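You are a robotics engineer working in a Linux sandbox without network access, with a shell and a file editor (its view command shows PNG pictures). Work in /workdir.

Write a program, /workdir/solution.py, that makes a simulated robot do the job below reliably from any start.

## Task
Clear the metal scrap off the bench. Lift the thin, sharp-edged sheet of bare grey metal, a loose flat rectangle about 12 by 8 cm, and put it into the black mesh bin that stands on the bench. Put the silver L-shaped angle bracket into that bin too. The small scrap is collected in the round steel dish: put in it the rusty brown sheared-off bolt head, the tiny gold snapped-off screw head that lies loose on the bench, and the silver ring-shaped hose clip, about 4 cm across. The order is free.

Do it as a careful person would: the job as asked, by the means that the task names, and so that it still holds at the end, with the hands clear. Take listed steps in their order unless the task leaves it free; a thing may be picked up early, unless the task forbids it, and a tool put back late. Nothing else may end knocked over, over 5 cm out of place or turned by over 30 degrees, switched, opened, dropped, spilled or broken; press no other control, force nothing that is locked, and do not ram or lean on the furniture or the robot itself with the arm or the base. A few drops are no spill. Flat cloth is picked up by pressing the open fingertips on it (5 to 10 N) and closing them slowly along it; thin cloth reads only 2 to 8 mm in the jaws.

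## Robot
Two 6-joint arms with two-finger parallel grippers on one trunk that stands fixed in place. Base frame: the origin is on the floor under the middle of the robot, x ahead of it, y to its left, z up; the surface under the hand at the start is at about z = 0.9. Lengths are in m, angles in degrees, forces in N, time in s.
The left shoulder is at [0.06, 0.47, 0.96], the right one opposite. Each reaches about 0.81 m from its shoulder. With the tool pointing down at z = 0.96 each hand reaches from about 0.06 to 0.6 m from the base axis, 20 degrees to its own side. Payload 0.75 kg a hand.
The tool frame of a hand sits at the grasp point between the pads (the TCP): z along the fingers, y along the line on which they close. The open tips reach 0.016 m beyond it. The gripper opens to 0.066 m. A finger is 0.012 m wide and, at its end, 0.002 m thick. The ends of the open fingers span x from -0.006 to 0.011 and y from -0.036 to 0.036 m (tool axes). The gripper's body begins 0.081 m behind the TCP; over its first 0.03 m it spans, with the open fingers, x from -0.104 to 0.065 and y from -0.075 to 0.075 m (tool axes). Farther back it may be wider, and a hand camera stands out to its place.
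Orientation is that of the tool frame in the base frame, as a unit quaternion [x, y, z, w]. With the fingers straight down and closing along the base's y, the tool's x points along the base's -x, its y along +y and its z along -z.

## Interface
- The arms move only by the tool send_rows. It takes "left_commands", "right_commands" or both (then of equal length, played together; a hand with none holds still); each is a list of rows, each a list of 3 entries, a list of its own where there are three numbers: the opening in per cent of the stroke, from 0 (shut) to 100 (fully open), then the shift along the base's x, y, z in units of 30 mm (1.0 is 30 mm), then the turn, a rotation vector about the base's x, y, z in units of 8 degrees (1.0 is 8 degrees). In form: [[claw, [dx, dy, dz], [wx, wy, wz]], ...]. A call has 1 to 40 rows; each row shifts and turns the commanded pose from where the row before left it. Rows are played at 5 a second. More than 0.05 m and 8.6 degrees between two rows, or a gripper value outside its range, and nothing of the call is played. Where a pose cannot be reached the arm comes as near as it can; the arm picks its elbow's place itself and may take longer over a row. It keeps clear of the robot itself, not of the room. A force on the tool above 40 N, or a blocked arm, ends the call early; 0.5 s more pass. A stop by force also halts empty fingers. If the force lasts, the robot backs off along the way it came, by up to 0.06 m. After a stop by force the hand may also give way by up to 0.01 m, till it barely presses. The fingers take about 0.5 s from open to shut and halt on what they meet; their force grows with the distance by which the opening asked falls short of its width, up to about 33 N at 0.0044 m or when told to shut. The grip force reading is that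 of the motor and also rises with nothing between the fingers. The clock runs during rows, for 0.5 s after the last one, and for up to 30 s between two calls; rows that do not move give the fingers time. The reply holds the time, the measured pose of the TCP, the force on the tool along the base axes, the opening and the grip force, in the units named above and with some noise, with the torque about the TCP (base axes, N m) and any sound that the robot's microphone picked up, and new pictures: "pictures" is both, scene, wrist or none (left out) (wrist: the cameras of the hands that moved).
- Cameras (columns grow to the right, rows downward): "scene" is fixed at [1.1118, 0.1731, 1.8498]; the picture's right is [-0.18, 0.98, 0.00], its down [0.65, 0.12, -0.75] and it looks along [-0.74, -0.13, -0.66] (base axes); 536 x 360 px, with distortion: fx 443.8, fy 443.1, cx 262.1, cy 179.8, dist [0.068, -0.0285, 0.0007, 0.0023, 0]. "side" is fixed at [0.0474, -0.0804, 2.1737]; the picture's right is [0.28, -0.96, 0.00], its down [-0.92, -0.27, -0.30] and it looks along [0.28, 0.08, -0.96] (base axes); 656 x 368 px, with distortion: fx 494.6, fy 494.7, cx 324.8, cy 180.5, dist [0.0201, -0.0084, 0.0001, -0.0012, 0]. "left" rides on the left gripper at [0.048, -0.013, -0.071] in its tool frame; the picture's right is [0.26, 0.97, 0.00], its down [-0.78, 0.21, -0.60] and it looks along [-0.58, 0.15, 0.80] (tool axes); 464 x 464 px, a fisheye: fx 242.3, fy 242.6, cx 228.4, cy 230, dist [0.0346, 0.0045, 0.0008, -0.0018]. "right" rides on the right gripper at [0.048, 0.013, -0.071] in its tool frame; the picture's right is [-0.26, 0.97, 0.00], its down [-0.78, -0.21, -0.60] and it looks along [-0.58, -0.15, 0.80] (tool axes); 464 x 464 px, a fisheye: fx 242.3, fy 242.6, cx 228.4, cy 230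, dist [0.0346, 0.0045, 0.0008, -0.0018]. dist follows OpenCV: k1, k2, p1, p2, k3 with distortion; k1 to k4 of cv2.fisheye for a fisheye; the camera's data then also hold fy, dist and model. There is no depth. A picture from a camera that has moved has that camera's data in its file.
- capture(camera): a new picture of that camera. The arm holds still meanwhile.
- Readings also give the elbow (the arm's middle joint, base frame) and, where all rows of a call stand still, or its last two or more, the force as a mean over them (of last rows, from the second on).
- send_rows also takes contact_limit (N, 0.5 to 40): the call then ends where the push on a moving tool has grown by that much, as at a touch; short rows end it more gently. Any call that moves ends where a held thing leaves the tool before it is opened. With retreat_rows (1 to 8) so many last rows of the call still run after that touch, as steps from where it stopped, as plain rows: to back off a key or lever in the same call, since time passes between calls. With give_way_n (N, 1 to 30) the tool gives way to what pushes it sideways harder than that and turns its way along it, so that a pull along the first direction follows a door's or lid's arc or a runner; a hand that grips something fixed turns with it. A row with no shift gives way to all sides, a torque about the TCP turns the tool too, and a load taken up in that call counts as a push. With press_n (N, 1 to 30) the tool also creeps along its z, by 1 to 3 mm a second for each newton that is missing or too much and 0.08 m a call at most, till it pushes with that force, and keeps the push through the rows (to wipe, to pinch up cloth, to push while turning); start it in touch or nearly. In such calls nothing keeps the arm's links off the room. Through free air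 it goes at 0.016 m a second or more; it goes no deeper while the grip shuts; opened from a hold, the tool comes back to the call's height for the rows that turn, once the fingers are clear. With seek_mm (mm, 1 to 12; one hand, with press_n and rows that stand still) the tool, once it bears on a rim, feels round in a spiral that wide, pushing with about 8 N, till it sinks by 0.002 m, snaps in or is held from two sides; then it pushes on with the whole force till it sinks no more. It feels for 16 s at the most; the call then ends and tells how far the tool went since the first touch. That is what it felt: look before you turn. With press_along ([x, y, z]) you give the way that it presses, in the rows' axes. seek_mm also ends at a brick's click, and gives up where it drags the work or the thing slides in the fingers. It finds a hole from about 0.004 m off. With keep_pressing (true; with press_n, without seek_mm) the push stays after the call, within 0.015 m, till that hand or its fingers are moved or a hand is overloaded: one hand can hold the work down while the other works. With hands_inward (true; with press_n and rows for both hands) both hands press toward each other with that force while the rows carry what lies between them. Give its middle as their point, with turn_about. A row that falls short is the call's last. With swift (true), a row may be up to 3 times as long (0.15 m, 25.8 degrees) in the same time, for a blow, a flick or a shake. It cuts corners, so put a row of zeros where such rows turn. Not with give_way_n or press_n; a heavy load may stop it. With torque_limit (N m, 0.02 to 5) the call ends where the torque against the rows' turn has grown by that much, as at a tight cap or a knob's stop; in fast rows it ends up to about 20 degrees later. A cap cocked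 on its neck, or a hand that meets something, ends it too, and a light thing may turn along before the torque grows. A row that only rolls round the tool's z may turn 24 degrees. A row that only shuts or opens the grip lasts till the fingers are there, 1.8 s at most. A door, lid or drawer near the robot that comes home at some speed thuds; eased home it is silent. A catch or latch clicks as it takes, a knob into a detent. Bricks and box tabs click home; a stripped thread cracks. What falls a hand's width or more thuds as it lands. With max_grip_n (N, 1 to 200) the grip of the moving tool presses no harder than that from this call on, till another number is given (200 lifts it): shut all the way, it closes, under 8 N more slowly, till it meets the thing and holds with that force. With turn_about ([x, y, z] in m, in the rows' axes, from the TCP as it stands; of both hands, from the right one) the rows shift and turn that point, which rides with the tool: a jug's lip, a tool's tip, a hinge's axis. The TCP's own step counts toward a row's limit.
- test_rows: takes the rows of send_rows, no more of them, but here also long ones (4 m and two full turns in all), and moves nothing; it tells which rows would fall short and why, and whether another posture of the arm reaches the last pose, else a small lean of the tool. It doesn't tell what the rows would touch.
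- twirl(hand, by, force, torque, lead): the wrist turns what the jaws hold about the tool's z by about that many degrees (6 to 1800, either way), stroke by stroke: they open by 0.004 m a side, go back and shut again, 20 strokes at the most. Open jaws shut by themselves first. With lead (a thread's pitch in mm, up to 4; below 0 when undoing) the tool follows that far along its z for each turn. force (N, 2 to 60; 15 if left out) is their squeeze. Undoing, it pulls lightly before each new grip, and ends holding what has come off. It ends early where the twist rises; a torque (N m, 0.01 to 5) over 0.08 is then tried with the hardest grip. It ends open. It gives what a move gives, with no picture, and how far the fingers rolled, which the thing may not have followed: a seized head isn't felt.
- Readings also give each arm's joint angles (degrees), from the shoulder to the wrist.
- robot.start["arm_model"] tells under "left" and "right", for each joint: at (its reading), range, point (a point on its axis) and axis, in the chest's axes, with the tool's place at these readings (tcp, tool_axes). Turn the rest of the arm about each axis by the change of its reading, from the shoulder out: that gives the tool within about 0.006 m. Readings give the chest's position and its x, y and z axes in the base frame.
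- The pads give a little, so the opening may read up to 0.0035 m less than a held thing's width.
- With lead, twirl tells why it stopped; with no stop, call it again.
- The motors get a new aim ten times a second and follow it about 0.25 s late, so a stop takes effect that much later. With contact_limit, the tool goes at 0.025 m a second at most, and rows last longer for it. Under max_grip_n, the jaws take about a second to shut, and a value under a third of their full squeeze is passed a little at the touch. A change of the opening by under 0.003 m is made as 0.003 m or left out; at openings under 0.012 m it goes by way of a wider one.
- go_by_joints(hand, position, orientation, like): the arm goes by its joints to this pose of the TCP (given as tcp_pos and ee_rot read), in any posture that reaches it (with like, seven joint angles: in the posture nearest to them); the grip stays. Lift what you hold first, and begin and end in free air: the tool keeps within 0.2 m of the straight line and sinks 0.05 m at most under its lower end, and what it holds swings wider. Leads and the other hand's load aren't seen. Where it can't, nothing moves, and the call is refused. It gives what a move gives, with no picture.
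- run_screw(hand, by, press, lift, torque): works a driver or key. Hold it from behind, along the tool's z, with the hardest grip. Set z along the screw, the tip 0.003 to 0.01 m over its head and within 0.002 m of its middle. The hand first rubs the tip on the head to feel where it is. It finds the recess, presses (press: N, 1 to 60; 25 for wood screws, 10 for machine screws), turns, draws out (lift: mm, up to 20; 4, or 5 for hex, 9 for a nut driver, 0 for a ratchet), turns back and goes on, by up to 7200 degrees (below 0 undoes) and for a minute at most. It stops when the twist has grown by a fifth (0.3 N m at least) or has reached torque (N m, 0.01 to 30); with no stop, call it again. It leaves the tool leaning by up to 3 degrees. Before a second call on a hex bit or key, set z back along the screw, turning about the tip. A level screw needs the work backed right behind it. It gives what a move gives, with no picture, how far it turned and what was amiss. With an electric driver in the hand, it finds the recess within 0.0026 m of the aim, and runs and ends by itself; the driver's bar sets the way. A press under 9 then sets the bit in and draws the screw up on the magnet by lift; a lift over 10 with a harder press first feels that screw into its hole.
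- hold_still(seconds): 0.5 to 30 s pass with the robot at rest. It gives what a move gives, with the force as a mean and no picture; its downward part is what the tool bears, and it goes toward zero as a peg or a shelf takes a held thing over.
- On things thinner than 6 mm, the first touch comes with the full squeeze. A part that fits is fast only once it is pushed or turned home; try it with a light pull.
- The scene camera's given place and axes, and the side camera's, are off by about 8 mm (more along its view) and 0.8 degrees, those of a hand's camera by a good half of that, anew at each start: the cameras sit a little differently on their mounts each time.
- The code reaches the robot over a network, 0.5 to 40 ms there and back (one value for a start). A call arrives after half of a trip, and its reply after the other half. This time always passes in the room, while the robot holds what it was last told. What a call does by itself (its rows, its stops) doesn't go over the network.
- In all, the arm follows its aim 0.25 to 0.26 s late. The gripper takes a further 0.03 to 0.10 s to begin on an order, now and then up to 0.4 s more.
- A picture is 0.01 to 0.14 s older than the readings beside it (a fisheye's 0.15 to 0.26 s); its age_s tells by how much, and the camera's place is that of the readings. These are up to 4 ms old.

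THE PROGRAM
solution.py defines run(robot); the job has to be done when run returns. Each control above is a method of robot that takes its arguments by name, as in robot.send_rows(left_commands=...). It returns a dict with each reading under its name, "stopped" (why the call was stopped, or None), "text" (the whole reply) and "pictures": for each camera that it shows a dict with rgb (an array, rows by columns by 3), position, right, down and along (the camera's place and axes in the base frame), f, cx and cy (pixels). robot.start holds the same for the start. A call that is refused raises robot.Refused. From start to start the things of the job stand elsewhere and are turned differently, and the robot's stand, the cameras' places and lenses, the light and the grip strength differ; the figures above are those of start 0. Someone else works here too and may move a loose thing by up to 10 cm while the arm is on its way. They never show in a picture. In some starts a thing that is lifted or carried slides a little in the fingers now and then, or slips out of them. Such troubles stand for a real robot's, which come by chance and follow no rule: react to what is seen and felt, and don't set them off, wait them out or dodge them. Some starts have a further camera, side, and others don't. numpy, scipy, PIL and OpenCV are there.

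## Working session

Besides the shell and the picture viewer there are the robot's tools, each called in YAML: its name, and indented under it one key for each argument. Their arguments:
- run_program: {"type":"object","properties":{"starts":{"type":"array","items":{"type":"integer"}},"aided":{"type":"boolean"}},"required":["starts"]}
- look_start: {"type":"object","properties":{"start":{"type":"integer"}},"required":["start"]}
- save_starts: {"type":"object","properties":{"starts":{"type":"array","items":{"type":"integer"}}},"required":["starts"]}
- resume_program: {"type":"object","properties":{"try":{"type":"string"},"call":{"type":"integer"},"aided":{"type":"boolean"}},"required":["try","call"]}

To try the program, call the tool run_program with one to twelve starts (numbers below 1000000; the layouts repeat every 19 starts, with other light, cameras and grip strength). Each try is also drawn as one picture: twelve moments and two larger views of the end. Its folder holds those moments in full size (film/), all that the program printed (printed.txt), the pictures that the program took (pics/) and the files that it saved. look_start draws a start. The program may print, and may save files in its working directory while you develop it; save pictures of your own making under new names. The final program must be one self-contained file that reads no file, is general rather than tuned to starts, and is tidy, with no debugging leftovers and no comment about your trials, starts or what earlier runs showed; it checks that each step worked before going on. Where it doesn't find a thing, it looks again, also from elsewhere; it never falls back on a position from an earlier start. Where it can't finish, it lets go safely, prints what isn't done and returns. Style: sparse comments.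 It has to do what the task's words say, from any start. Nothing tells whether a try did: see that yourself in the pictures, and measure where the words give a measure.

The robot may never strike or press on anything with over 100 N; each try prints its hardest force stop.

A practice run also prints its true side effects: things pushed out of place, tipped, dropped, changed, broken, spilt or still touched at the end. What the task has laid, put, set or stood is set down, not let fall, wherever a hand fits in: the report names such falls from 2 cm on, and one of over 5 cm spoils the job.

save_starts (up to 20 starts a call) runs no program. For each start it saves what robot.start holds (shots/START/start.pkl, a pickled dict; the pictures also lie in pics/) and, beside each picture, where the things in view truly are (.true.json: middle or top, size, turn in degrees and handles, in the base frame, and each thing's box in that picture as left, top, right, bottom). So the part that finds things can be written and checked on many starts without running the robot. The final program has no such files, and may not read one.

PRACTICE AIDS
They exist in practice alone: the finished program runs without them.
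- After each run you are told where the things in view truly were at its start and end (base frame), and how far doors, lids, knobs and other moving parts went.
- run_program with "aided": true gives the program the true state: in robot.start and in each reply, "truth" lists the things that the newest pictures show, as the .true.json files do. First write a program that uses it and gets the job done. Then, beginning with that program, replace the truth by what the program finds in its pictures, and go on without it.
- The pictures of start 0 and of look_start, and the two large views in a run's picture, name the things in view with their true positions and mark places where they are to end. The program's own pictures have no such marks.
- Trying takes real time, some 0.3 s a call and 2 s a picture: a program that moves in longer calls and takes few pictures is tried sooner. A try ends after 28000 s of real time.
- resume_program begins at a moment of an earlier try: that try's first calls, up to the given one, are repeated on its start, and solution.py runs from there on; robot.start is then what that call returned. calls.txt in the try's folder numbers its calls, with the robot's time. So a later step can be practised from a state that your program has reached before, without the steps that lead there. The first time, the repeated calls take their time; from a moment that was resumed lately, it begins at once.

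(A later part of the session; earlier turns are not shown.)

```bash
cd /workdir && cat src/c_arm.py src/d_scout.py
```

```text
# ---------------------------------------------------------------- arms

class Room:
    """What the arms have to keep clear of."""

    def __init__(self):
        self.bin = None
        self.dish = None
        self.edge = STAND_FRONT + 0.05
        self.lumps = {}

    def bin_gap(self, pts):
        if self.bin is None:
            return np.full(pts.shape[:-1], 1.0)
        here = np.stack([norm(pts[..., :2] - self.bin) - BIN_FOOT, pts[..., 2] - BENCH], -1)
        wall = np.array([BIN_RIM - BIN_FOOT, BIN_HEIGHT])
        along = np.clip(here @ wall / (wall @ wall), 0, 1)
        return norm(here - along[..., None] * wall) - 0.004

    def low_gap(self, pts, skip=()):
        """Distance to the dish and to what lies about, each taken as an upright cylinder."""
        lumps = dict(self.lumps)
        if self.dish is not None:
            lumps["dish"] = (self.dish, DISH_RIM + 0.003, DISH_HEIGHT)
        gap = np.full(pts.shape[:-1], 1.0)
        for name, (xy, radius, height) in lumps.items():
            if name not in skip:
                gap = np.minimum(gap, corner_gap(norm(pts[..., :2] - xy) - radius, pts[..., 2] - BENCH - height))
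        return gap

    def top_gap(self, pts):
        bench = corner_gap(self.edge - pts[..., 0], pts[..., 2] - BENCH)
        stand = corner_gap(pts[..., 0] - STAND_FRONT, pts[..., 2] - STAND_TOP)
        return np.minimum(bench, stand)


def corner_gap(a, b):
    return np.where((a > 0) & (b > 0), np.hypot(a, b), np.maximum(a, b))


class Arm:
    LIMITS = np.array([[-150, 150], [-98, 66], [10, 170], [-160, 160], [12, 122], [-162, 162]], float)
    BODY = np.array([
        [0.017, 0.06, -0.09, 0.02], [-0.017, 0.06, -0.09, 0.02], [0.017, -0.06, -0.09, 0.02],
        [-0.017, -0.06, -0.09, 0.02], [0, 0.025, -0.09, 0.034], [0, -0.025, -0.09, 0.034],
        [0.046, 0, -0.08, 0.023], [-0.098, 0.014, -0.117, 0.02], [-0.098, -0.014, -0.117, 0.02],
        [-0.06, 0, -0.128, 0.026], [0, 0, -0.13, 0.036], [0, 0, -0.165, 0.042], [0, 0, -0.2, 0.043]])
    NO_LOAD = np.zeros((0, 4))

    def __init__(self, robot, side, room):
        self.robot, self.side, self.room = robot, side, room
        model = robot.start["arm_model"][side]
        joints = np.array(model["point"], float)
        upper = joints[3] - joints[1]
        self.shoulder = joints[1] + robot.start["chest position"]
        self.lengths = norm(upper), norm(joints[5] - joints[3]), norm(model["tcp"] - joints[5])
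        self.crank = math.degrees(math.atan2(upper[0], upper[2])) - model["at"][1]
        self.other = None
        self.claw = 100.0
        self.load = self.NO_LOAD
        self.taken_at = None
        self.read(robot.start)
        self.aim, self.aim_rot = self.pos.copy(), self.rot.copy()
        self.home = self.pos.copy(), self.rot.copy()

    def read(self, reply):
        self.pos = np.array(reply[self.side + "_tcp_pos"], float)
        self.rot = Rotation.from_quat(reply[self.side + "_ee_rot"]).as_matrix()
        self.force = np.array(reply[self.side + "_ft_force"], float)
        self.width = float(reply[self.side + "_grip_width"])

    def heading_to(self, xy):
        return float(bearing(xy[:2] - self.shoulder[:2]))

    def forward(self, q):
        """Elbow, wrist, TCP and tool axes for rows of joint angles."""
        waist = turn(2, q[..., 0])
        elbow = self.shoulder + self.lengths[0] * (waist @ turn(1, q[..., 1] + self.crank))[..., 2]
        fore = waist @ turn(1, q[..., 1] + q[..., 2])
        wrist = elbow + self.lengths[1] * fore[..., 2]
        rot = fore @ turn(2, q[..., 3]) @ turn(1, q[..., 4]) @ turn(2, q[..., 5])
        return elbow, wrist, wrist + self.lengths[2] * rot[..., 2], rot

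    def inverse(self, pos, rot):
        """Joint angles with the elbow up, and whether they lie well within the joints' ranges."""
        a, b, c = self.lengths
        w = pos - c * rot[..., 2] - self.shoulder
        d = norm(w)
        bend = np.arccos(np.clip((d * d - a * a - b * b) / (2 * a * b), -1, 1))
        upper = np.arctan2(norm(w[..., :2]), w[..., 2]) - np.arctan2(b * np.sin(bend), a + b * np.cos(bend))
        waist, fore = bearing(w), np.degrees(upper + bend)
        m = np.swapaxes(turn(2, waist) @ turn(1, fore), -1, -2) @ rot
        lift = np.degrees(upper) - self.crank
        q = np.stack([waist, lift, fore - lift, bearing(m[..., 2]),
                      np.degrees(np.arccos(np.clip(m[..., 2, 2], -1, 1))),
                      np.degrees(np.arctan2(m[..., 2, 1], -m[..., 2, 0]))], -1)
        return q, self.within(q) & (d < a + b - 0.008) & (norm(w[..., :2]) > 0.09)

    def within(self, q):
        return np.all((q >= self.LIMITS[:, 0]) & (q <= self.LIMITS[:, 1]), -1)

    def spheres(self, q, opening=None, load=None):
        """Centres and radii of balls that cover the forearm, the hand and its load."""
        half = (self.width if opening is None else opening) / 2
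        fingers = [[0, s * (half + y), z, r] for s in (-1, 1)
                   for y, z, r in ((0.001, 0.01, 0.007), (0.004, -0.01, 0.013), (0.012, -0.042, 0.026))]
        hand = np.vstack([fingers, self.BODY, self.load if load is None else load])
        elbow, wrist, pos, rot = self.forward(q)
        steps = np.linspace(0, 0.88, 8)[:, None]
        fore = elbow[..., None, :] + steps * (wrist - elbow)[..., None, :]
        centres = np.concatenate([pos[..., None, :] + hand[:, :3] @ np.swapaxes(rot, -1, -2), fore], -2)
        return centres, np.concatenate([hand[:, 3], np.full(len(steps), 0.035)])

    def gaps(self, q, opening=None, load=None, skip=()):
        """Free space toward the bin, the low things, and the bench and stand."""
        pts, radii = self.spheres(q, opening, load)
        room = self.room
        return np.stack([(g - radii).min(-1) for g in
                         (room.bin_gap(pts), room.low_gap(pts, skip), room.top_gap(pts))], -1)

    def rate(self, pos, rot, opening=STROKE, load=NO_LOAD, skip=(), margin=0.018):
        """How awkward each pose is for this arm; infinite where it can't be taken safely."""
        q, reached = self.inverse(pos, rot)
        cost = np.full(reached.shape, np.inf)
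        q = q[reached]
        to_bin, to_things, _ = self.gaps(q, opening, load, skip).T
        strain = np.maximum([(0.07 - to_bin) / 0.02, (0.015 - to_things) / 0.007, (45 - q[:, 2]) / 15,
                             np.abs(q[:, 3]) / 120, np.abs(q[:, 5]) / 120], 0)
        cost[reached] = np.where((to_bin > margin) & (to_things > 0), (strain ** 2).sum(0), np.inf)
        return cost

    def turn_cost(self, rot):
        return norm(turn_between(self.aim_rot, rot)) / 120

    def room_to_move(self, q):
        tcp = self.forward(q)[2]
        apart = norm(tcp - self.other.pos) - 0.24
        over_bench = tcp[..., 0] - self.room.edge if len(self.load) else np.ones_like(apart)
        return np.concatenate([self.gaps(q), apart[..., None], over_bench[..., None]], -1)

    def plan(self, goal):
        """Joint-space corners of a short free path, by way of up to two resting postures."""
        start = self.inverse(self.aim, self.aim_rot)[0]
        ends = self.room_to_move(np.array([start, goal]))
        reach, height, lean, heading = grid([0.22, 0.32, 0.42, 0.5], [1.0, 1.08, 1.2, 1.33], [0, 30, 65],
                                            np.linspace(start[0], goal[0], 5).tolist()
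                                            + [start[0] - 20, start[0] + 20, goal[0] - 20, goal[0] + 20]).T
        vias, ok = self.inverse(at(self.shoulder[:2] + reach[:, None] * toward(heading), height),
                                tool_frame(heading, lean))
        vias = vias[ok]
        vias = np.vstack([np.c_[vias[:, :5], np.full(len(vias), roll)] for roll in (start[5], goal[5])])

        def cost(a, b):
            return norm((a - b) * [1, 1, 1, 0.5, 0.5, 0.2])

        for margin in (0.045, 0.03, 0.018):
            wanted = np.array([margin, 0.03, 0.03, 0.03, 0.04])

            def free(a, b, gap_a, gap_b):
                t = np.linspace(0, 1, int(cost(a, b) / 2.0) + 3)[:, None]
                ease = np.clip(cost(a, b) * np.array([t, 1 - t]) / 25.0 - 0.4, 0, 1)
                need = np.minimum(*(np.minimum(g, wanted) * (1 - e) + wanted * e for g, e in zip((gap_a, gap_b), ease)))
                return np.all(self.room_to_move(a + t * (b - a)) >= need - 0.004)

            if free(start, goal, *ends):
                return [start, goal]
            open_vias = vias[np.all(self.room_to_move(vias) >= wanted, -1)]
            open_vias = open_vias[np.argsort(cost(start, open_vias) + cost(open_vias, goal))][:250]
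            first, last = [], []
            for via in open_vias:
                out, back = free(start, via, ends[0], wanted), free(via, goal, wanted, ends[1])
                if out and back:
                    return [start, via, goal]
                first += [via] * bool(out)
                last += [via] * bool(back)
            pairs = sorted(itertools.product(first[:30], last[:30]),
                           key=lambda v: cost(start, v[0]) + cost(*v) + cost(v[1], goal))
            for a, b in pairs[:300]:
                if free(a, b, wanted, wanted):
                    return [start, a, b, goal]
        raise Setback("no free path for the %s arm" % self.side)

    def play(self, poses, **options):
        """Sends the poses as rows, then a row of rest."""
        poses = list(poses)
        poses.append(poses[-1])
        for i in range(0, len(poses), 40):
            rows, before = [], (self.aim, self.aim_rot)
            for pos, rot in poses[i:i + 40]:
                rows.append([self.claw, ((pos - self.aim) / 0.03).tolist(),
                             (turn_between(self.aim_rot, rot) / 8.0).tolist()])
                self.aim, self.aim_rot = pos, rot
            try:
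                reply = self.robot.send_rows(**{self.side + "_commands": rows}, **options)
            except self.robot.Refused as refusal:
                self.aim, self.aim_rot = before
                raise Setback("a move of the %s arm was refused: %s" % (self.side, refusal))
            self.read(reply)
            if reply["stopped"] or "out of reach" in reply["text"] or norm(self.aim - self.pos) > 0.055:
                LOG("TEXT", reply["text"], self.aim, self.pos)
                self.aim, self.aim_rot = self.pos.copy(), self.rot.copy()
                raise Setback("the %s arm did not get there (%s)" % (self.side, reply["stopped"] or "out of reach"))
        return reply

    def follow(self, corners, step=0.03):
        poses = []
        for a, b in zip(corners, corners[1:]):
            _, _, pos, rot = self.forward(np.linspace(a, b, 25))
            swing = max(norm(turn_between(r0, r1)) for r0, r1 in zip(rot, rot[1:]))
            count = math.ceil(24 * max(norm(np.diff(pos, axis=0)).max() / step, swing / 7.0, 0.01))
            _, _, pos, rot = self.forward(np.linspace(a, b, count + 1)[1:])
            poses += list(zip(pos, rot)) + [(pos[-1], rot[-1])]
        self.play(poses[:-1])

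    def travel(self, pos, rot):
        self.follow(self.plan(self.inverse(np.asarray(pos, float), rot)[0]), 0.022 if len(self.load) else 0.03)

    def shift(self, by, step=0.015):
        """Moves the aim along a straight line."""
        count = max(1, math.ceil(norm(by) / step))
        self.play((self.aim + np.asarray(by) * (i + 1) / count, self.aim_rot) for i in range(count))

    def settle(self, pos, tolerance=0.002, tries=3):
        """Works the soft arm to a place by its readings."""
        for _ in range(tries):
            if norm(pos - self.pos) > tolerance:
                self.shift(pos - self.pos)

    def sink(self, pos):
        """Goes over a place by the readings, and down toward its height if it is above that."""
        self.shift(np.minimum(pos - self.pos, [np.inf, np.inf, 0.0]), 0.012)

    def rise(self, z):
        """Goes straight up till the readings show that height."""
        self.shift(max(z - self.aim[2], 0.0) * UP, 0.012)
        for _ in range(2):
            if self.pos[2] < z - 0.004:
                self.shift((z - self.pos[2]) * UP)

    def feel(self, way, expected, early=0.012, late=0.014):
        """Creeps along a line till something holds the hand back near the expected place, then eases off."""
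        trail = []
        for _ in range(40):
            aside = expected - self.pos
            ahead = aside @ way
            if ahead < -late:
                break
            trail.append(((self.aim - self.pos) @ way, self.pos @ way, -self.force @ way))
            LOG("feel", round(ahead * 1e3, 1), np.round(np.array(trail[-1]) * [1e3, 1e3, 1], 1), np.round((aside - ahead * way) * 1e3, 1))
            if len(trail) > 2 and ahead < early:
                lag, gone, push = np.subtract(trail[-1], trail[-3])
                if gone < 0.0018 and push > 3.0 or gone < 0.0006 and trail[-1][0] > 0.009:
                    self.shift(-lag * way)
                    return True
            stride = np.clip((ahead - early) / 2, 0.003, 0.012)
            self.shift(stride * way + np.clip(0.6 * (aside - ahead * way), -0.004, 0.004))
        return False

    def jaws(self, opening):
        self.claw = float(np.clip(100.0 * opening / STROKE, 0, 100))
        self.play([(self.aim, self.aim_rot)] * 3)

    def shut(self):
        """Closes gently, so that a small thing isn't squeezed out, then holds with the whole force."""
        self.claw = 0.0
        self.play([(self.aim, self.aim_rot)] * 7, max_grip_n=10)
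        LOG("gentle", self.width, self.force)
        self.play([(self.aim, self.aim_rot)] * 2, max_grip_n=200)

    def park(self):
        if norm(self.aim - self.home[0]) > 0.001:
            self.travel(*self.home)

    def go(self, pos, rot):
        self.other.park()
        self.travel(pos, rot)


# ---------------------------------------------------------------- keeping track

FINDERS = {"clip": find_clip, "bolt": find_bolt, "screw": find_screw, "bracket": find_bracket, "sheet": find_sheet}
BULK = {"clip": (0.029, 0.012), "bolt": (0.009, 0.009), "screw": (0.006, 0.008), "bracket": (0.033, 0.05)}


def likeliest(readings):
    values, doubts = zip(*readings)
    return np.average(values, 0, np.power(doubts, -2.0))


class Scout:
    """Takes the pictures and keeps the best knowledge of where everything is."""

    def __init__(self, robot, room, arms):
        self.robot, self.room, self.arms = robot, room, arms
        self.leads, self.misleads = dict.fromkeys(FINDERS), {name: [] for name in FINDERS}
        self.edges, self.dish_doubt = [], 1.0
        self.in_scene, self.scene_errors = {}, [(np.zeros(2), 0.016)]
        self.open_jaws, self.mounts, self.sample_views = {arm: [] for arm in arms}, {}, {}
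        self.stations = []
        self.cells = at(grid(np.arange(0.22, 0.63, 0.025), np.arange(-0.72, 0.73, 0.025)), BENCH)
        self.unseen = self.likely = np.exp(-norm((self.cells[:, :2] - [0.3, 0.0]) / [0.25, 0.6]) ** 2)

    def begin(self):
        pictures = self.robot.start["pictures"]
        for camera in ("scene", "side"):
            if camera in pictures:
                self.overview(camera, pictures[camera])
        for arm in self.arms:
            self.scan(arm, self.hand_view(arm, pictures.get(arm.side)), FINDERS)

    def fixed_view(self, camera, picture=None):
        picture = picture or self.robot.capture(camera=camera)["pictures"][camera]
        balls = [ball for arm in self.arms for ball in zip(*arm.spheres(arm.inverse(arm.pos, arm.rot)[0]))]
        return View(picture, self.room, balls=balls)

    def hand_view(self, arm, picture=None):
        if picture is None:
            arm.read(self.robot.hold_still(seconds=0.5))
            picture = self.robot.capture(camera=arm.side)["pictures"][arm.side]
        shots = self.open_jaws[arm]
        if arm.width > STROKE - 0.001 and (len(shots) < 4 or arm not in self.mounts):
            shots.append(np.asarray(picture["rgb"], np.float32)[..., :3].mean(-1))
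            mount = camera_mount(picture, arm.pos, arm.rot, np.max(shots, 0))
            if mount is not None:
                self.mounts[arm] = mount
        view = View(picture, self.room, (arm.pos, arm.rot, arm.width), self.mounts.get(arm, np.zeros(3)))
        self.sample_views.setdefault(arm, view)
        return view

    def overview(self, camera="scene", picture=None):
        """Finds the edge, the bin, the dish and the sheet in a fixed camera's picture."""
        view, middle = self.fixed_view(camera, picture), np.array([0.3, 0.0])
        self.note_edge(find_edge(view, 0.0, 0.5), 0.02)
        self.note_bin(find_bin(view, middle, 0.6), camera)
        self.note_dish(find_dish(view, middle, 0.6), camera)
        self.note("sheet", find_sheet(view, middle, 0.6))

    def note_edge(self, edge, doubt):
        if edge[2] > 0.85 and abs(edge[1]) < 0.15:
            self.edges.append((edge[0], doubt))
            self.room.edge = likeliest(self.edges)

    def place_bin(self, name, seen, camera):
        """The bin is followed in the scene camera, whose error is learnt from what other cameras show too."""
        if camera == "scene":
            self.in_scene[name] = seen.xy
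        elif name in self.in_scene and norm(self.in_scene[name] - seen.xy) < 0.04:
            self.scene_errors.append((self.in_scene[name] - seen.xy, seen.doubt))
        if "bin" in self.in_scene:
            self.room.bin = self.in_scene["bin"] - likeliest(self.scene_errors)

    def note_bin(self, seen, camera=None):
        if seen is not None:
            self.room.bin = seen.xy
            self.place_bin("bin", seen, camera)

    def note_dish(self, seen, camera=None):
        if seen is None:
            return
        self.place_bin("dish", seen, camera)
        moved = self.room.dish is not None and norm(seen.xy - self.room.dish) > 2 * (seen.doubt + self.dish_doubt)
        if seen.doubt < self.dish_doubt or (moved and seen.quality > 0.75):
            self.room.dish, self.dish_doubt = seen.xy, seen.doubt

    def bin_moved(self):
        seen = find_bin(self.fixed_view("scene"), self.room.bin, 0.14)
        LOG("check bin", seen and (seen.xy.round(3), round(seen.quality, 2)), self.in_scene, self.room.bin.round(3))
        if seen is None or norm(seen.xy - self.in_scene.get("bin", self.room.bin)) < 0.025:
            return False
        self.note_bin(seen, "scene")
        return True

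    def surroundings(self, view):
        """Brings the edge, the bin and the dish up to date from a hand's picture."""
        room, here = self.room, view.hand[0]
        if view.pos[0] > room.edge:
            reach = norm(here - [room.edge, here[1], BENCH])
            self.note_edge(find_edge(view, here[1], 0.12, (room.edge - 0.06, room.edge + 0.06)), 0.003 + 0.06 * reach)
        if room.bin is None:
            self.note_bin(find_bin(view, here, 0.35))
        self.note_dish(find_dish(view, *((here, 0.35) if room.dish is None else (room.dish, 0.13))))

    def on_bench(self, sightings):
        room = self.room
        return [s for s in sightings if s.xy[0] > room.edge - 0.01 - s.doubt
                and (room.dish is None or norm(s.xy - room.dish) > DISH_RIM - 0.005)
                and (room.bin is None or norm(s.xy - room.bin) > BIN_FOOT - 0.01)]

    def trust(self, name, seen):
        if seen is None:
            return -1.0
        return seen.quality - 6 * seen.doubt - 0.25 * sum(norm(seen.xy - xy) < 0.035 for xy in self.misleads[name])

    def note(self, name, sightings):
        self.set_lead(name, max([self.leads[name]] + self.on_bench(sightings), key=lambda s: self.trust(name, s)))

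    def set_lead(self, name, seen):
        self.leads[name] = seen
        self.room.lumps.pop(name, None)
        if seen is not None and name in BULK:
            self.room.lumps[name] = (seen.xy, *BULK[name])

    def lose(self, name, near):
        """Forgets a thing's place, so that the next search begins round there."""
        self.set_lead(name, None)
        self.stations = []
        self.unseen = 0.2 * self.likely + np.exp(-(norm(self.cells[:, :2] - near[:2]) / 0.13) ** 2)

    def shows(self, arm, pos, rot, pts):
        """Which of the points the open hand's camera has in view, for one pose or for rows of them."""
        view = self.sample_views[arm]
        from_pos, from_rot, _ = view.hand
        return np.isfinite(view.sample(view.clear, from_pos + (pts - pos[..., None, :]) @ rot @ from_rot.T))

    def vantage(self, arms, pos, rot, pts, cost=0.0, margin=0.04):
        """Of the given arms and poses, those that show the points best."""
        costs = np.array([cost + arm.rate(pos, rot, margin=margin) + norm(pos - arm.pos)
                          + 15 * (1 - self.shows(arm, pos, rot, pts).mean(-1)) for arm in arms])
        which, i = np.unravel_index(np.argmin(costs), costs.shape)
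        if not np.isfinite(costs[which, i]):
            raise Setback("no hand gets to a place to look from")
        return arms[which], pos[i], rot[i]

    def in_sight(self, arm, pos, rot):
        """Which cells of the bench the open hand's camera shows well from a pose."""
        eye = pos + rot @ HAND_EYE
        return (self.shows(arm, pos, rot, self.cells) & ~behind_bin(self.room, eye, self.cells)
                & (norm(self.cells - eye) < 0.33) & (self.cells[:, 0] > self.room.edge - 0.02))

    def scan(self, arm, view, names):
        self.surroundings(view)
        for name in names:
            self.note(name, FINDERS[name](view, arm.pos, 0.25))
        self.unseen = np.where(self.in_sight(arm, arm.pos, arm.rot), 0.2, 1.0) * self.unseen

    def next_station(self):
        """The arm and pose that show most of what has been seen least."""
        options = []
        farthest = self.room.edge + 0.03 if self.room.bin is None else 0.6
        for arm in self.arms:
            x, y, swing, lean = grid(np.arange(self.room.edge + 0.02, farthest, 0.075), np.arange(-0.6, 0.61, 0.1),
                                     [-70, -35, 0, 35, 70], [-10, 5, 20]).T
            pos = at(np.c_[x, y], BENCH + TIP + 0.15)
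            rot = tool_frame(bearing(pos - arm.shoulder) + swing, lean)
            cost = arm.rate(pos, rot, margin=0.05)
            for i in np.flatnonzero(np.isfinite(cost)):
                repeats = sum(norm(pos[i] - p) < 0.11 and norm(turn_between(r, rot[i])) < 40 for p, r in self.stations)
                effort = 1 + 0.1 * cost[i] + 0.5 * norm(pos[i] - arm.pos) + 2 * repeats
                options.append((self.unseen @ self.in_sight(arm, pos[i], rot[i]) / effort, arm, pos[i], rot[i]))
        return max(options, key=lambda option: option[0])[1:]

    def search(self, names, looks=14):
        """Looks over the bench, from ever new places, till the named things and both containers are found."""
        for look in range(looks):
            missing = [name for name in names if self.trust(name, self.leads[name]) < 0.55 - 0.02 * look]
            if not missing and self.room.bin is not None and self.room.dish is not None:
                return
            arm, pos, rot = self.next_station()
            self.stations.append((pos, rot))
            arm.go(pos, rot)
            self.scan(arm, self.hand_view(arm), names)
            LOG("search", arm.side, pos.round(2), {n: (s.xy.round(3), round(s.quality, 2)) for n, s in self.leads.items() if s and n in names})

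    def spot(self, view, name, near, span, floor=BENCH):
        """The thing as a hand's picture shows it close by, or None."""
        found = FINDERS[name](view, near, span) if floor == BENCH else FINDERS[name](view, near, span, floor)
        found = [s for s in found if norm(s.xy - near[:2]) < span]
        return max(self.on_bench(found) if floor == BENCH else found, key=lambda s: s.quality, default=None)

    def steady(self, arm, name):
        """Looks till the thing is seen twice in the same place, since someone may be moving it."""
        expected, last = self.leads[name].xy, None
        for _ in range(5):
            view = self.hand_view(arm)
            seen = self.spot(view, name, expected, 0.15)
            LOG("steady", name, seen and (seen.xy.round(4), round(seen.quality, 2), round(seen.yaw), seen.lie))
            if seen and last and norm(seen.xy - last.xy) < 0.004:
                self.surroundings(view)
                self.set_lead(name, seen)
                return seen, view
            last = seen
        self.misleads[name].append(expected)
        self.lose(name, expected)
        raise Setback("the %s is not where it was seen" % name)
```

```bash
cd /workdir && cat src/e_job.py; cat dev/log.py; cat dev/rv.py
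```

```text
# ---------------------------------------------------------------- the job

HOVER = 0.075
CARRY = 0.08
JAW_OPENING = {"clip": STROKE, "bolt": 0.036, "screw": 0.032, "bracket": STROKE}
HELD_WIDTH = {"clip": (0.03, 0.053), "bolt": (0.005, 0.019), "screw": (0.001, 0.014), "bracket": (0.0008, 0.04),
              "sheet": (0.0008, 0.007)}
DISH_SPOTS = {"clip": (0.018, 0.0), "bolt": (-0.024, 0.02), "screw": (-0.024, -0.02)}
SHEET_INSET = 0.016
WRIST_GIVE = 0.005
PINCH_PITCH, PINCH_HEIGHT, PINCH_OPENING, PINCH_OFF_SHOULDER = 12.0, 0.016, 0.046, 0.29
LEANS = [0, -10, 10, -20, 20, -30, 28, -40]
AHEAD = np.array([1.0, 0.0, 0.0])


def upright_poses(leans):
    heading, lean = grid(np.arange(0, 360, 7.5), leans).T
    return heading, lean, tool_frame(heading, lean)


def lean_cost(lean):
    """Leaning is awkward, most so where it brings the camera down to a grazing view."""
    return (lean / np.where(lean > 0, 13, 20)) ** 2


def tcp_over(xy, rot, floor=BENCH):
    """The TCP that has the lowest part of the fingertips on the floor at that place."""
    tilt = -rot[..., 2, 0]
    bite = (0.001 + 0.004 * np.clip(3 * tilt, -1, 1))[..., None] * rot[..., 0] + (TIP - 0.003) * rot[..., 2]
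    return at(xy - bite[..., :2], floor - TIP * rot[..., 2, 2] + 0.007 * np.abs(tilt))


def bracket_holds(seen):
    """Places to pinch the bracket: point, closing direction, height of the fingertips and a cost."""
    holds = {"flat": [([0.0015, 0, 0.03], [1, 0, 0], 0.016, 0), ([0.0015, 0, 0.03], [0, 1, 0], 0.016, 3)],
             "on edge": [([0.0015, 0, 0.025], [1, 0, 0], 0.01, 0), ([0.025, 0, 0.0015], [0, 0, 1], 0.01, 0)],
             "tent": [([0, 0, 0], [0, 1, 0], 0.01, 0)]}[seen.lie]
    ends = [bracket_points(np.array([point, np.add(point, way)]), seen.lie, seen.xy, seen.yaw) for point, way, *_ in holds]
    return [(a[:2], float(bearing(b - a)), *hold[2:]) for (a, b), hold in zip(ends, holds)]


def bracket_balls(seen):
    pts = [[0.0015, y, d][::s] for s in (1, -1) for y in (-0.009, 0.009) for d in (0.008, 0.025, 0.042)]
    return np.c_[bracket_points(np.array(pts), seen.lie, seen.xy, seen.yaw), np.full(len(pts), 0.013)]


def sheet_load(rot, inset=SHEET_INSET, yaw=90.0):
    """Balls over the pinched sheet, in the tool's frame."""
    ahead, left = (grid(np.linspace(-0.05, 0.05, 5), [-0.03, 0, 0.03]) @ turn(2, yaw)[:2, :2].T).T
    return np.c_[left * rot[1, 0], 0 * left, ahead + inset + 0.015, np.full(len(left), 0.016)]


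class Grasp:
    def __init__(self, arm, cost, pos, rot, hold=0):
        self.arm, self.cost, self.pos, self.rot, self.hold = arm, cost, pos, rot, hold


class Job:
    def __init__(self, robot):
        self.robot, self.room = robot, Room()
        self.arms = Arm(robot, "left", self.room), Arm(robot, "right", self.room)
        self.arms[0].other, self.arms[1].other = self.arms[::-1]
        self.scout = Scout(robot, self.room, self.arms)
        self.done, self.dropped, self.misses = set(), {}, {name: [] for name in FINDERS}

    # -- choosing poses

    def grasp_for(self, arm, name, seen):
        """The arm's best way to take a thing from above."""
        heading, lean, rot = upright_poses(LEANS)
        opening, options = JAW_OPENING[name], []
        holds = bracket_holds(seen) if name == "bracket" else [(seen.xy, seen.yaw + 90, 0.0, 0)]
        for hold, (xy, closing, height, penalty) in enumerate(holds):
            pos = tcp_over(xy, rot, BENCH + height)
            skew = np.abs(wrap(heading + 90 - closing, 180))
            cost = penalty + lean_cost(lean) + arm.rate(pos, rot, opening, skip=(name,))
            cost += 0.5 * arm.rate(pos + HOVER * UP, rot, skip=(name,))
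            cost += arm.turn_cost(rot)
            cost += sum(4 * (norm(turn_between(g.rot, rot)) < 35) + 1.5 for g in self.misses[name] if g.arm is arm)
            cost += 3 * ramp(self.room.edge + 0.008 - pos[:, 0] + np.abs(rot[:, 0, 1]) * opening / 2, 0, 0.015)
            if name == "clip":
                cost += np.where(skew < 40, (skew / 30) ** 2, np.inf)
            if name == "bracket":
                cost += np.where(skew < 16, (skew / 6) ** 2, np.inf)
            i = np.argmin(cost)
            options.append(Grasp(arm, cost[i], pos[i], rot[i], hold))
        return min(options, key=lambda grasp: grasp.cost)

    def setting_pose(self, arm, xy, floor, opening, load, leans, skip=()):
        heading, lean, rot = upright_poses(leans)
        pos = tcp_over(xy, rot, floor)
        cost = ((lean - leans[0]) / 16) ** 2 + arm.rate(pos, rot, opening, load, skip)
        cost += 0.5 * arm.rate(pos + HOVER * UP, rot, STROKE, load, skip)
        cost += arm.turn_cost(rot)
        i = np.argmin(cost)
        return Grasp(arm, cost[i], pos[i], rot[i])

    def dish_pose(self, arm, name):
        return self.setting_pose(arm, self.room.dish + DISH_SPOTS[name], BENCH + DISH_FLOOR, JAW_OPENING[name],
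                                 Arm.NO_LOAD, [0, -10, 10, 20, 28], ("dish", name))

    def bin_poses(self, arm, load):
        """The pose to come in from, above the rim, and the deepest safe pose to let go; None if there is none."""
        centre, rim = self.room.bin, BENCH + BIN_HEIGHT
        lean, swing, short, z, slant = grid(np.arange(10, 71, 10), [-24, -12, 0, 12, 24], np.arange(-0.02, 0.11, 0.015),
                                            rim + np.arange(-0.12, 0.1, 0.015), [0, 1]).T
        heading = arm.heading_to(centre) + swing
        pos, rot = at(centre - short[:, None] * toward(heading), z), tool_frame(heading, lean)
        balls = pos[:, None] + load[:, :3] @ np.swapaxes(rot, -1, -2)
        inside = (norm(balls[..., :2] - centre) + load[:, 3]).max(-1) < BIN_RIM - 0.028
        way = UP - slant[:, None] * rot[..., 2]
        climb_out = np.maximum(rim + 0.05 - (balls[..., 2] - load[:, 3]).min(-1), 0.0)
        entry = pos + way * (climb_out / way[:, 2])[:, None]
        pos, rot, entry = pos[inside], rot[inside], entry[inside]
        cost = (pos[:, 2] - rim) / 0.025
        for t in np.linspace(0, 1, 5):
            cost += arm.rate(pos + t * (entry - pos), rot, 0.04, load, margin=0.03) / 5
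        i = np.argmin(cost)
        return (entry[i], pos[i], rot[i]) if np.isfinite(cost[i]) else None

    def delivers(self, arm, name):
        if name in DISH_SPOTS:
            return self.dish_pose(arm, name).cost < 25
        if len(arm.load):
            load = arm.load
        elif name == "sheet":
            load = sheet_load(self.pinch_pose(arm, 0.0)[1], SHEET_INSET + 0.01) + [0, 0, 0, 0.004]
        else:
            load = np.c_[0.035 * circle(6), np.tile([0.015, 0.018], (6, 1))]
        return self.bin_poses(arm, load) is not None

    def choose_grasp(self, name):
        grasps = [self.grasp_for(arm, name, self.scout.leads[name]) for arm in self.arms]
        grasps = [grasp for grasp in grasps if np.isfinite(grasp.cost)]
        if not grasps:
            near = self.scout.leads[name].xy
            self.scout.misleads[name].append(near)
            self.scout.lose(name, near)
            raise Setback("no hand gets at the %s" % name)
        return min(grasps, key=lambda grasp: grasp.cost + (0 if self.delivers(grasp.arm, name) else 12))

    # -- taking from above

    def hover(self, name):
        """Brings a hand over the thing, as often as its place or the best way to it changes."""
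        grasp = self.choose_grasp(name)
        for _ in range(5):
            arm = grasp.arm
            LOG("hover", name, arm.side, round(grasp.cost, 1), grasp.pos.round(3), np.degrees(np.arccos(-grasp.rot[2, 2])).round(), bearing(-grasp.rot[:, 0]).round(), grasp.hold)
            arm.go(grasp.pos + HOVER * UP, grasp.rot)
            self.scout.steady(arm, name)
            self.scout.bin_moved()
            there, grasp = grasp, self.choose_grasp(name)
            if (grasp.arm is arm and norm(grasp.pos - there.pos) < 0.025
                    and norm(turn_between(there.rot, grasp.rot)) < 25):
                break
        return grasp

    def aim_at(self, grasp, name, floor=BENCH):
        """Corrects the grasp's place by a new picture; tells whether the thing still showed there."""
        arm, before = grasp.arm, self.scout.leads[name]
        view = self.scout.hand_view(arm)
        view.pos = view.pos + (BENCH - floor) * UP
        seen = self.scout.spot(view, name, before.xy, 0.04)
        LOG("aim", name, arm.pos.round(4), seen and (seen.xy.round(4), round(seen.quality, 2), round(seen.yaw)))
        if seen is None or norm(seen.xy - before.xy) > 0.02:
            return False
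        if name == "bracket" and (seen.lie != before.lie or abs(wrap(seen.yaw - before.yaw)) > 15):
            return False
        self.scout.set_lead(name, seen)
        xy = bracket_holds(seen)[grasp.hold][0] if name == "bracket" else seen.xy
        grasp.pos = at(tcp_over(xy, grasp.rot), grasp.pos[2])
        return True

    def take(self, name):
        grasp = self.hover(name)
        arm = grasp.arm
        self.misses[name].append(grasp)
        arm.jaws(JAW_OPENING[name])
        arm.go(grasp.pos + 0.045 * UP, grasp.rot)
        if not (self.aim_at(grasp, name) or self.aim_at(grasp, name)):
            raise Setback("the %s is no longer under the hand" % name)
        if name == "bracket":
            for height in (0.025, 0.008, 0.0, 0.0):
                arm.sink(grasp.pos + height * UP)
        else:
            arm.sink(grasp.pos + 0.022 * UP)
            self.aim_at(grasp, name)
            if not arm.feel(-UP, grasp.pos):
                raise Setback("the fingers felt no bench under the %s" % name)
            for _ in range(4):
                self.aim_at(grasp, name, BENCH + arm.pos[2] - grasp.pos[2])
                miss = at(grasp.pos - arm.pos, 0.0)
                LOG("miss", (miss @ arm.rot * 1e3).round(1))
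                if np.all(np.abs(miss @ arm.rot)[:2] < [0.002, 0.005]):
                    break
                arm.shift(miss)
        self.grip(arm, name, self.load_of(arm, name))
        arm.rise(grasp.pos[2] + CARRY)
        self.check_hold(arm, name)
        self.misses[name].pop()
        return arm

    def load_of(self, arm, name):
        seen = self.scout.leads[name]
        if name == "bracket":
            balls = bracket_balls(seen)
        else:
            radius = max(BULK[name][0] - 0.006, 0.0)
            balls = np.c_[at(seen.xy + radius * circle(8), BENCH + 0.006), np.full(8, 0.006)]
        return np.c_[(balls[:, :3] - arm.pos) @ arm.rot, balls[:, 3]]

    def grip(self, arm, name, load):
        arm.shut()
        LOG("grip", name, arm.width, arm.force)
        low, high = HELD_WIDTH[name]
        if not low < arm.width < high:
            raise Setback("the jaws missed the %s" % name)
        arm.load, arm.taken_at = load, (arm.pos.copy(), arm.aim_rot)
        self.scout.set_lead(name, None)

    def check_hold(self, arm, name):
        if arm.width < HELD_WIDTH[name][0]:
            raise Setback("the %s slipped out of the fingers" % name)

    # -- putting away

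    def set_down(self, arm, name, pos):
        """Lowers the held thing till it touches, opens a little and draws the hand up."""
        arm.sink(pos + 0.024 * UP)
        arm.feel(-UP, pos, early=0.018)
        self.check_hold(arm, name)
        arm.load = Arm.NO_LOAD
        arm.jaws(arm.width + 0.014)
        arm.rise(pos[2] + HOVER)
        arm.jaws(STROKE)

    def over_dish(self, arm, name):
        """Brings the hand over the thing's spot in the dish and sees that the dish stands still there."""
        for _ in range(6):
            pose = self.dish_pose(arm, name)
            if not np.isfinite(pose.cost):
                raise Setback("the %s hand can't reach the dish" % arm.side)
            arm.travel(pose.pos + (CARRY - DISH_FLOOR) * UP, pose.rot)
            seen = find_dish(self.scout.hand_view(arm), self.room.dish, 0.14)
            LOG("dish", arm.pos.round(3), seen and (seen.xy.round(4), round(seen.quality, 2)))
            if seen is None:
                self.scout.dish_doubt = 1.0
                self.scout.overview()
                continue
            change = seen.xy - self.room.dish
            self.scout.dish_doubt = 1.0
            self.scout.note_dish(seen)
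            if norm(change) < 0.004:
                return pose.pos + at(change, 0.0)
        raise Setback("the dish was not found standing still")

    def in_dish(self, arm, name):
        view = self.scout.hand_view(arm)
        self.scout.note_dish(find_dish(view, self.room.dish, 0.14))
        seen = self.scout.spot(view, name, self.room.dish, DISH_RIM - 0.008, BENCH + DISH_FLOOR)
        LOG("in dish", name, seen and ((seen.xy - self.room.dish).round(3), round(seen.quality, 2)))
        return seen is not None

    def look_into_dish(self, name):
        """Whether the thing lies in the dish, as seen from up to three sides."""
        heading, lean, rot = upright_poses([0, 15])
        shunned = np.zeros(len(heading))
        for _ in range(3):
            pos = at(self.room.dish - 0.02 * toward(heading), BENCH + 0.1)
            floor = at(self.room.dish + 0.045 * circle(12), BENCH + DISH_FLOOR)
            arm, pos, chosen = self.scout.vantage(self.arms, pos, rot, floor, shunned)
            shunned += 8 * (norm(turn_between(chosen, rot)) < 50)
            arm.go(pos, chosen)
            if self.in_dish(arm, name):
                return True
        return False

    def put_in_dish(self, arm, name):
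        self.set_down(arm, name, self.over_dish(arm, name))
        if not (self.in_dish(arm, name) or self.look_into_dish(name)):
            self.confirm_gone(name, self.room.dish)

    def confirm_gone(self, name, near):
        """Makes sure that a thing which was let go in its container doesn't lie beside it."""
        self.scout.lose(name, near)
        self.scout.search([name], 4)
        if self.scout.trust(name, self.scout.leads[name]) > 0.5:
            raise Setback("the %s lies on the bench again" % name)
        self.scout.set_lead(name, None)

    def put_in_bin(self, arm, name):
        self.scout.bin_moved()
        for _ in range(4):
            poses = self.bin_poses(arm, arm.load)
            if poses is None:
                raise Setback("the %s hand can't reach into the bin" % arm.side)
            entry, low, rot = poses
            arm.travel(entry + 0.01 * UP, rot)
            arm.settle(entry, 0.006, 2)
            self.scout.hand_view(arm)  #dbg
            LOG("bin", entry.round(3), low.round(3), np.degrees(np.arccos(-rot[2, 2])).round(), self.room.bin.round(3))
            if not self.scout.bin_moved():
                break
        else:
            raise Setback("the bin was not found standing still")
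        for part in (0.5, 1.0):
            arm.shift(part * (low - arm.pos))
        self.check_hold(arm, name)
        LOG("release", (arm.pos - low).round(3), arm.gaps(arm.inverse(arm.pos, arm.rot)[0]).round(3))
        arm.load = Arm.NO_LOAD
        arm.jaws(0.04)
        for part in (0.5, 1.0):
            arm.shift(part * (entry - arm.pos))
        arm.jaws(STROKE)
        self.scout.hand_view(arm)  #dbg

    def hand_over(self, arm, name):
        """Sets the thing down where the other hand can take it."""
        room, sheet = self.room, self.scout.leads.get("sheet")
        spots = grid(np.arange(room.edge + 0.06, 0.5, 0.03), np.arange(-0.3, 0.31, 0.03))
        free = np.minimum(room.low_gap(at(spots, BENCH)), room.bin_gap(at(spots, BENCH)) - 0.03) > 0.06
        if sheet is not None:
            free &= norm(spots - sheet.xy) > 0.12
        taken_pos, taken_rot = arm.taken_at
        lean = math.degrees(math.atan2(-taken_rot[2, 0], -taken_rot[2, 2]))
        leans, options = [lean] if name == "bracket" else [lean, 0, 10, 20], []
        for xy in spots[free]:
            mine = self.setting_pose(arm, xy, BENCH, JAW_OPENING[name], arm.load, leans)
            theirs = self.setting_pose(arm.other, xy, BENCH, STROKE, Arm.NO_LOAD, [0, 10, 20])
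            options.append((mine.cost + 2 * theirs.cost, mine))
        cost, pose = min(options, key=lambda option: option[0], default=(np.inf, None))
        if not np.isfinite(cost):
            raise Setback("there is no place to pass the %s on" % name)
        pos = at(pose.pos, taken_pos[2])
        LOG("hand over", name, pos.round(3), round(cost, 1))
        arm.travel(pos + CARRY * UP, pose.rot)
        self.set_down(arm, name, pos)
        self.scout.lose(name, pos)
        self.scout.scan(arm, self.scout.hand_view(arm), [name])

    # -- the sheet

    def pinch_pose(self, arm, y):
        """The hand nearly level before the bench's edge, one finger over the other."""
        rot = tool_frame(0.0, 90 - PINCH_PITCH, -90.0 if arm.side == "right" else 90.0)
        return np.array([self.room.edge - 0.01, y, BENCH + PINCH_HEIGHT]), rot

    def choose_pinch(self, sheet):
        options = []
        for arm in self.arms:
            if self.delivers(arm, "sheet"):
                for y in arm.shoulder[1] - np.sign(arm.shoulder[1]) * np.arange(PINCH_OFF_SHOULDER, 0.55, 0.02):
                    pos, rot = self.pinch_pose(arm, y)
                    way = pos + np.array([[0.01, 0, 0], [-0.075, 0, 0], [-0.075, 0, 0.06], [0.04, 0, 0.07]])
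                    cost = arm.rate(way, np.tile(rot, (len(way), 1, 1)), margin=0.05).mean()
                    stops = [sheet.xy, np.array([self.room.edge + 0.052, y]), np.array([self.room.edge + 0.028, y])]
                    cost += sum(self.drag_pose(a, b).cost for a, b in zip(stops, stops[1:])) / 2
                    options.append((cost + abs(y - sheet.xy[1]) / 0.06, arm, y))
        cost, arm, y = min(options, key=lambda option: option[0], default=(np.inf, None, None))
        if not np.isfinite(cost):
            raise Setback("there is no way to take the sheet")
        return arm, y

    def drag_pose(self, start, end):
        heading, lean, rot = upright_poses(LEANS[:6])
        options = []
        for arm in self.arms:
            cost = 2 * lean_cost(lean) + sum(arm.rate(tcp_over(xy, rot) + h * UP, rot, 0.0, margin=0.025)
                                             for xy in np.linspace(start, end, 3) for h in (0.003, HOVER)) / 3
            i = np.argmin(cost)
            options.append(Grasp(arm, cost[i], tcp_over(start, rot[i]), rot[i]))
        return min(options, key=lambda grasp: grasp.cost)

    def view_sheet(self):
        """The sheet and the x of the bench's edge before it, both from one picture taken from above."""
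        sheet, edge = self.scout.leads["sheet"], self.room.edge
        heading, lean, x, y, z = grid(np.arange(-90, 91, 15), [-20, -10, 0, 10, 20], np.arange(0, 0.13, 0.03),
                                      [-0.04, 0, 0.04], [0.13, 0.17]).T
        pts = np.vstack([sheet_outline(np.array([[*sheet.xy, 0, sheet.yaw]]), -0.01)[0],
                         at(grid([edge - 0.02, edge + 0.02], sheet.xy[1] + np.linspace(-0.15, 0.15, 15)), BENCH)])
        arm, pos, rot = self.scout.vantage(self.arms, np.c_[edge + x, sheet.xy[1] + y, BENCH + z],
                                           tool_frame(heading, lean), pts, (heading / 60) ** 2 + 20 * z)
        arm.go(pos, rot)
        sheet, view = self.scout.steady(arm, "sheet")
        edge, _, quality = find_edge(view, sheet.xy[1], 0.17, (edge - 0.05, edge + 0.05))
        LOG("sheet", arm.side, sheet.xy.round(4), round(edge, 4), round(quality, 2), round(self.room.edge, 4))
        return sheet, edge if quality > 0.4 else None

    def drag_sheet(self, start, end):
        """Presses the shut fingertips on the sheet and slides it."""
        press = np.array([0.012, 0.0]) if end[0] < self.room.edge + 0.04 else np.zeros(2)
        pose = self.drag_pose(start + press, end + press)
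        if not np.isfinite(pose.cost):
            raise Setback("no hand can slide the sheet")
        arm = pose.arm
        arm.go(pose.pos + HOVER * UP, pose.rot)
        seen, _ = self.scout.steady(arm, "sheet")
        if norm(seen.xy - start) > 0.03:
            return
        arm.jaws(0.0)
        pos = tcp_over(seen.xy + press, pose.rot, BENCH + 0.003)
        arm.sink(pos + 0.022 * UP)
        if not arm.feel(-UP, pos):
            raise Setback("the fingers felt no sheet")
        arm.shift(-0.005 * UP)
        goal, slack = arm.pos[:2] + (end - start) * (1 + WRIST_GIVE / norm(end - start)), arm.aim - arm.pos
        for _ in range(12):
            left = goal - arm.pos[:2]
            LOG("drag", (left * 1e3).round(1), arm.force, round((arm.aim - arm.pos)[2] * 1e3, 1))
            if abs(left[0]) < 0.0015 and abs(left[1]) < 0.01:
                break
            arm.shift(at(left * min(0.75, 0.05 / norm(left)), 0.0), 0.008)
        arm.shift(at(slack - (arm.aim - arm.pos), 0.0))
        LOG("eased", ((goal - arm.pos[:2]) * 1e3).round(1), arm.force)
        arm.rise(pos[2] + 0.05)
        arm.jaws(STROKE)
        seen.xy = seen.xy + end - start

    def take_sheet(self):
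        """Slides the sheet part way over the bench's edge and pinches it there by its faces."""
        arm, y = self.choose_pinch(self.scout.leads["sheet"])
        LOG("pinch at", arm.side, round(y, 3))
        for _ in range(7):
            sheet, edge = self.view_sheet()
            inset = sheet.xy[0] - (self.room.edge if edge is None else edge)
            if edge is not None and inset < SHEET_INSET + 0.008 and abs(sheet.xy[1] - y) < 0.03:
                break
            last_leg = edge is not None and inset < 0.075 and abs(sheet.xy[1] - y) < 0.025
            goal = [sheet.xy[0] - inset + SHEET_INSET, sheet.xy[1]] if last_leg else [sheet.xy[0] - inset + 0.052, y]
            self.drag_sheet(sheet.xy, np.array(goal))
        else:
            raise Setback("the sheet would not slide to the edge")
        pos, rot = self.pinch_pose(arm, sheet.xy[1])
        arm.go(pos - 0.07 * AHEAD + 0.05 * UP, rot)
        arm.jaws(PINCH_OPENING)
        arm.shift(-0.04 * UP)
        for lift in (0.0, 0.009, 0.018):
            arm.settle(pos - 0.055 * AHEAD + lift * UP, 0.003, 5)
            self.scout.hand_view(arm)  #dbg
            if arm.feel(AHEAD, pos + lift * UP, 0.016, 0.014):
                break
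            arm.shift(-0.07 * AHEAD)
        else:
            raise Setback("the lower finger did not find the bench's edge")
        arm.settle(arm.pos - 0.006 * AHEAD, 0.002, 3)
        self.scout.hand_view(arm)  #dbg
        self.grip(arm, "sheet", sheet_load(rot, inset, sheet.yaw))
        self.scout.hand_view(arm)  #dbg
        arm.rise(BENCH + 0.04)
        arm.shift(0.04 * (AHEAD + UP))
        self.check_hold(arm, "sheet")
        return arm

    # -- the whole

    def recover(self, name):
        """Leaves both hands empty, open and clear of the bench."""
        for arm in self.arms:
            if len(arm.load) and arm.width > HELD_WIDTH[name][0]:
                pos, rot = arm.taken_at
                arm.travel(pos + CARRY * UP, rot)
                self.set_down(arm, name, pos)
                self.scout.lose(name, pos)
            elif len(arm.load):
                self.dropped[name] = arm.pos + arm.rot @ arm.load[:, :3].mean(0)
                arm.load = Arm.NO_LOAD
                self.scout.lose(name, arm.pos)
            if arm.pos[2] < BENCH + HOVER:
                arm.jaws(min(arm.width + 0.02, STROKE))
                if arm.rot[2, 2] > -0.5:
                    arm.shift([self.room.edge - 0.085 - arm.pos[0], 0, 0])
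                arm.rise(BENCH + HOVER)
            if arm.claw < 100:
                arm.jaws(STROKE)

    def fell_in(self, name):
        """Whether a thing that slipped out of the fingers has landed where it belongs."""
        spot = self.dropped.pop(name, None)
        if spot is None:
            return False
        if name in DISH_SPOTS:
            return norm(spot[:2] - self.room.dish) < DISH_RIM + 0.06 and self.look_into_dish(name)
        if norm(spot[:2] - self.room.bin) > BIN_RIM + 0.04 or spot[2] < BENCH + BIN_HEIGHT - 0.15:
            return False
        self.confirm_gone(name, self.room.bin)
        return True

    def clear(self, name):
        """One try at putting a thing where it belongs."""
        if not self.fell_in(name):
            self.scout.search([name])
            if self.scout.leads[name] is None or self.room.bin is None or self.room.dish is None:
                raise Setback("the %s or its container was not found" % name)
            arm = self.take_sheet() if name == "sheet" else self.take(name)
            if not self.delivers(arm, name):
                return self.hand_over(arm, name)
            (self.put_in_dish if name in DISH_SPOTS else self.put_in_bin)(arm, name)
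        self.done.add(name)

    def work(self):
        self.scout.begin()
        attempt(self.scout.search, FINDERS)
        for name in list(FINDERS) * 2:
            for _ in range(4):
                if name not in self.done and not attempt(self.clear, name):
                    attempt(self.recover, name)
        for arm in self.arms:
            attempt(arm.park)


def attempt(step, *args):
    try:
        step(*args)
    except Setback as setback:
        print("Setback: %s." % setback)
        return False
    return True


def run(robot):
    job = Job(robot)
    with np.errstate(invalid="ignore"):
        job.work()
    missing = [name for name in FINDERS if name not in job.done]
    print("Not done: " + ", ".join(missing) if missing else "All the scrap is cleared.")


_LOG = []
_N = [0]
def LOG(*a):
    _LOG.append("%d " % _N[0] + " ".join(str(x) for x in a).replace("np.float64", "").replace("array", "").replace("(", "").replace(")", ""))
class _Robot:
    def __init__(self, r): self._r = r; self.start = r.start; self.Refused = r.Refused
    def __getattr__(self, k):
        f = getattr(self._r, k)
        def g(**kw):
            _N[0] += 1
            r = f(**kw)
            for key in r:
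                if ("sound" in key or "heard" in key) and r[key]: LOG("SOUND", key, r[key])
            return r
        return g
_run = run
def run(robot):
    np.set_printoptions(suppress=True, linewidth=200)
    import builtins, traceback, pickle
    views = {}
    init = View.__init__
    def keep(self, picture, room, hand=None, mount=np.zeros(3), balls=()):
        init(self, picture, room, hand, mount, balls)
        views[_N[0]] = dict(pic={k: v for k, v in picture.items() if k not in ("rgb", "truth")}, room=dict(room.__dict__), hand=hand, mount=mount, balls=balls)
    View.__init__ = keep
    def pr(*a):
        LOG("PRINT", *a); builtins.print(*a)
    globals()["print"] = pr
    try:
        _run(_Robot(robot))
    except Exception:
        LOG(traceback.format_exc()); builtins.print(traceback.format_exc()[-300:])
    open("log.txt", "w").write("\n".join(_LOG) + "\n")
    pickle.dump(views, open("views.pkl", "wb"))
import pickle,json,glob,os,sys,numpy as np,cv2
exec(''.join(open('/workdir/src/'+f).read() for f in('a_geom.py','b_see.py','b_things.py','c_arm.py','d_scout.py','e_job.py')))
np.set_printoptions(suppress=True,linewidth=200,precision=3)
def files(run):
    d=glob.glob('/workdir/runs/'+run)[0]
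    V=pickle.load(open(d+'/views.pkl','rb')); V.pop(0,None)
    F=sorted(f for f in glob.glob(d+'/pics/*.png') if not os.path.basename(f).startswith('000'))
    F.sort(key=lambda f:int(os.path.basename(f).split('_')[0]))
    return {k:(f,V[k]) for k,f in zip(sorted(V),F)}
def view(item):
    f,v=item
    pic=dict(v['pic'],rgb=cv2.imread(f)[...,::-1].copy()); room=Room(); room.__dict__.update(v['room'])
    w=View(pic,room,v['hand'],v['mount'],v['balls']); w.rgb=pic['rgb']; return w
def sheet(ims,cols,out='/workdir/pics/a.png'):
    h=max(i.shape[0] for i in ims); w=max(i.shape[1] for i in ims)
    M=np.zeros(((len(ims)+cols-1)//cols*h,cols*w,3),np.uint8)
    for k,i in enumerate(ims): M[k//cols*h:k//cols*h+i.shape[0],k%cols*w:k%cols*w+i.shape[1]]=i if i.ndim==3 else i[...,None]
    cv2.imwrite(out,M[...,::-1])
if __name__=='__main__':
    # rv.py cols scale crop run:a,b,c-d ...
    cols,sc,crop=int(sys.argv[1]),float(sys.argv[2]),int(sys.argv[3]); ims=[]
    for a in sys.argv[4:]:
        run,ks=a.split(':'); F=files(run)
        for r in ks.split(','):
            lo,hi=(list(map(int,r.split('-')))*2)[:2]
            for k in F:
                if lo<=k<=hi:
                    im=cv2.imread(F[k][0])[...,::-1]
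                    if crop: im=im[232-crop:232+crop,232-crop:232+crop]
                    im=cv2.resize(im,None,fx=sc,fy=sc,interpolation=cv2.INTER_CUBIC if sc>1 else cv2.INTER_AREA)
                    cv2.putText(im,f'{run[-7:]}:{k}',(3,14),0,0.5,(0,255,0),1); ims.append(im)
    sheet(ims,cols)
```

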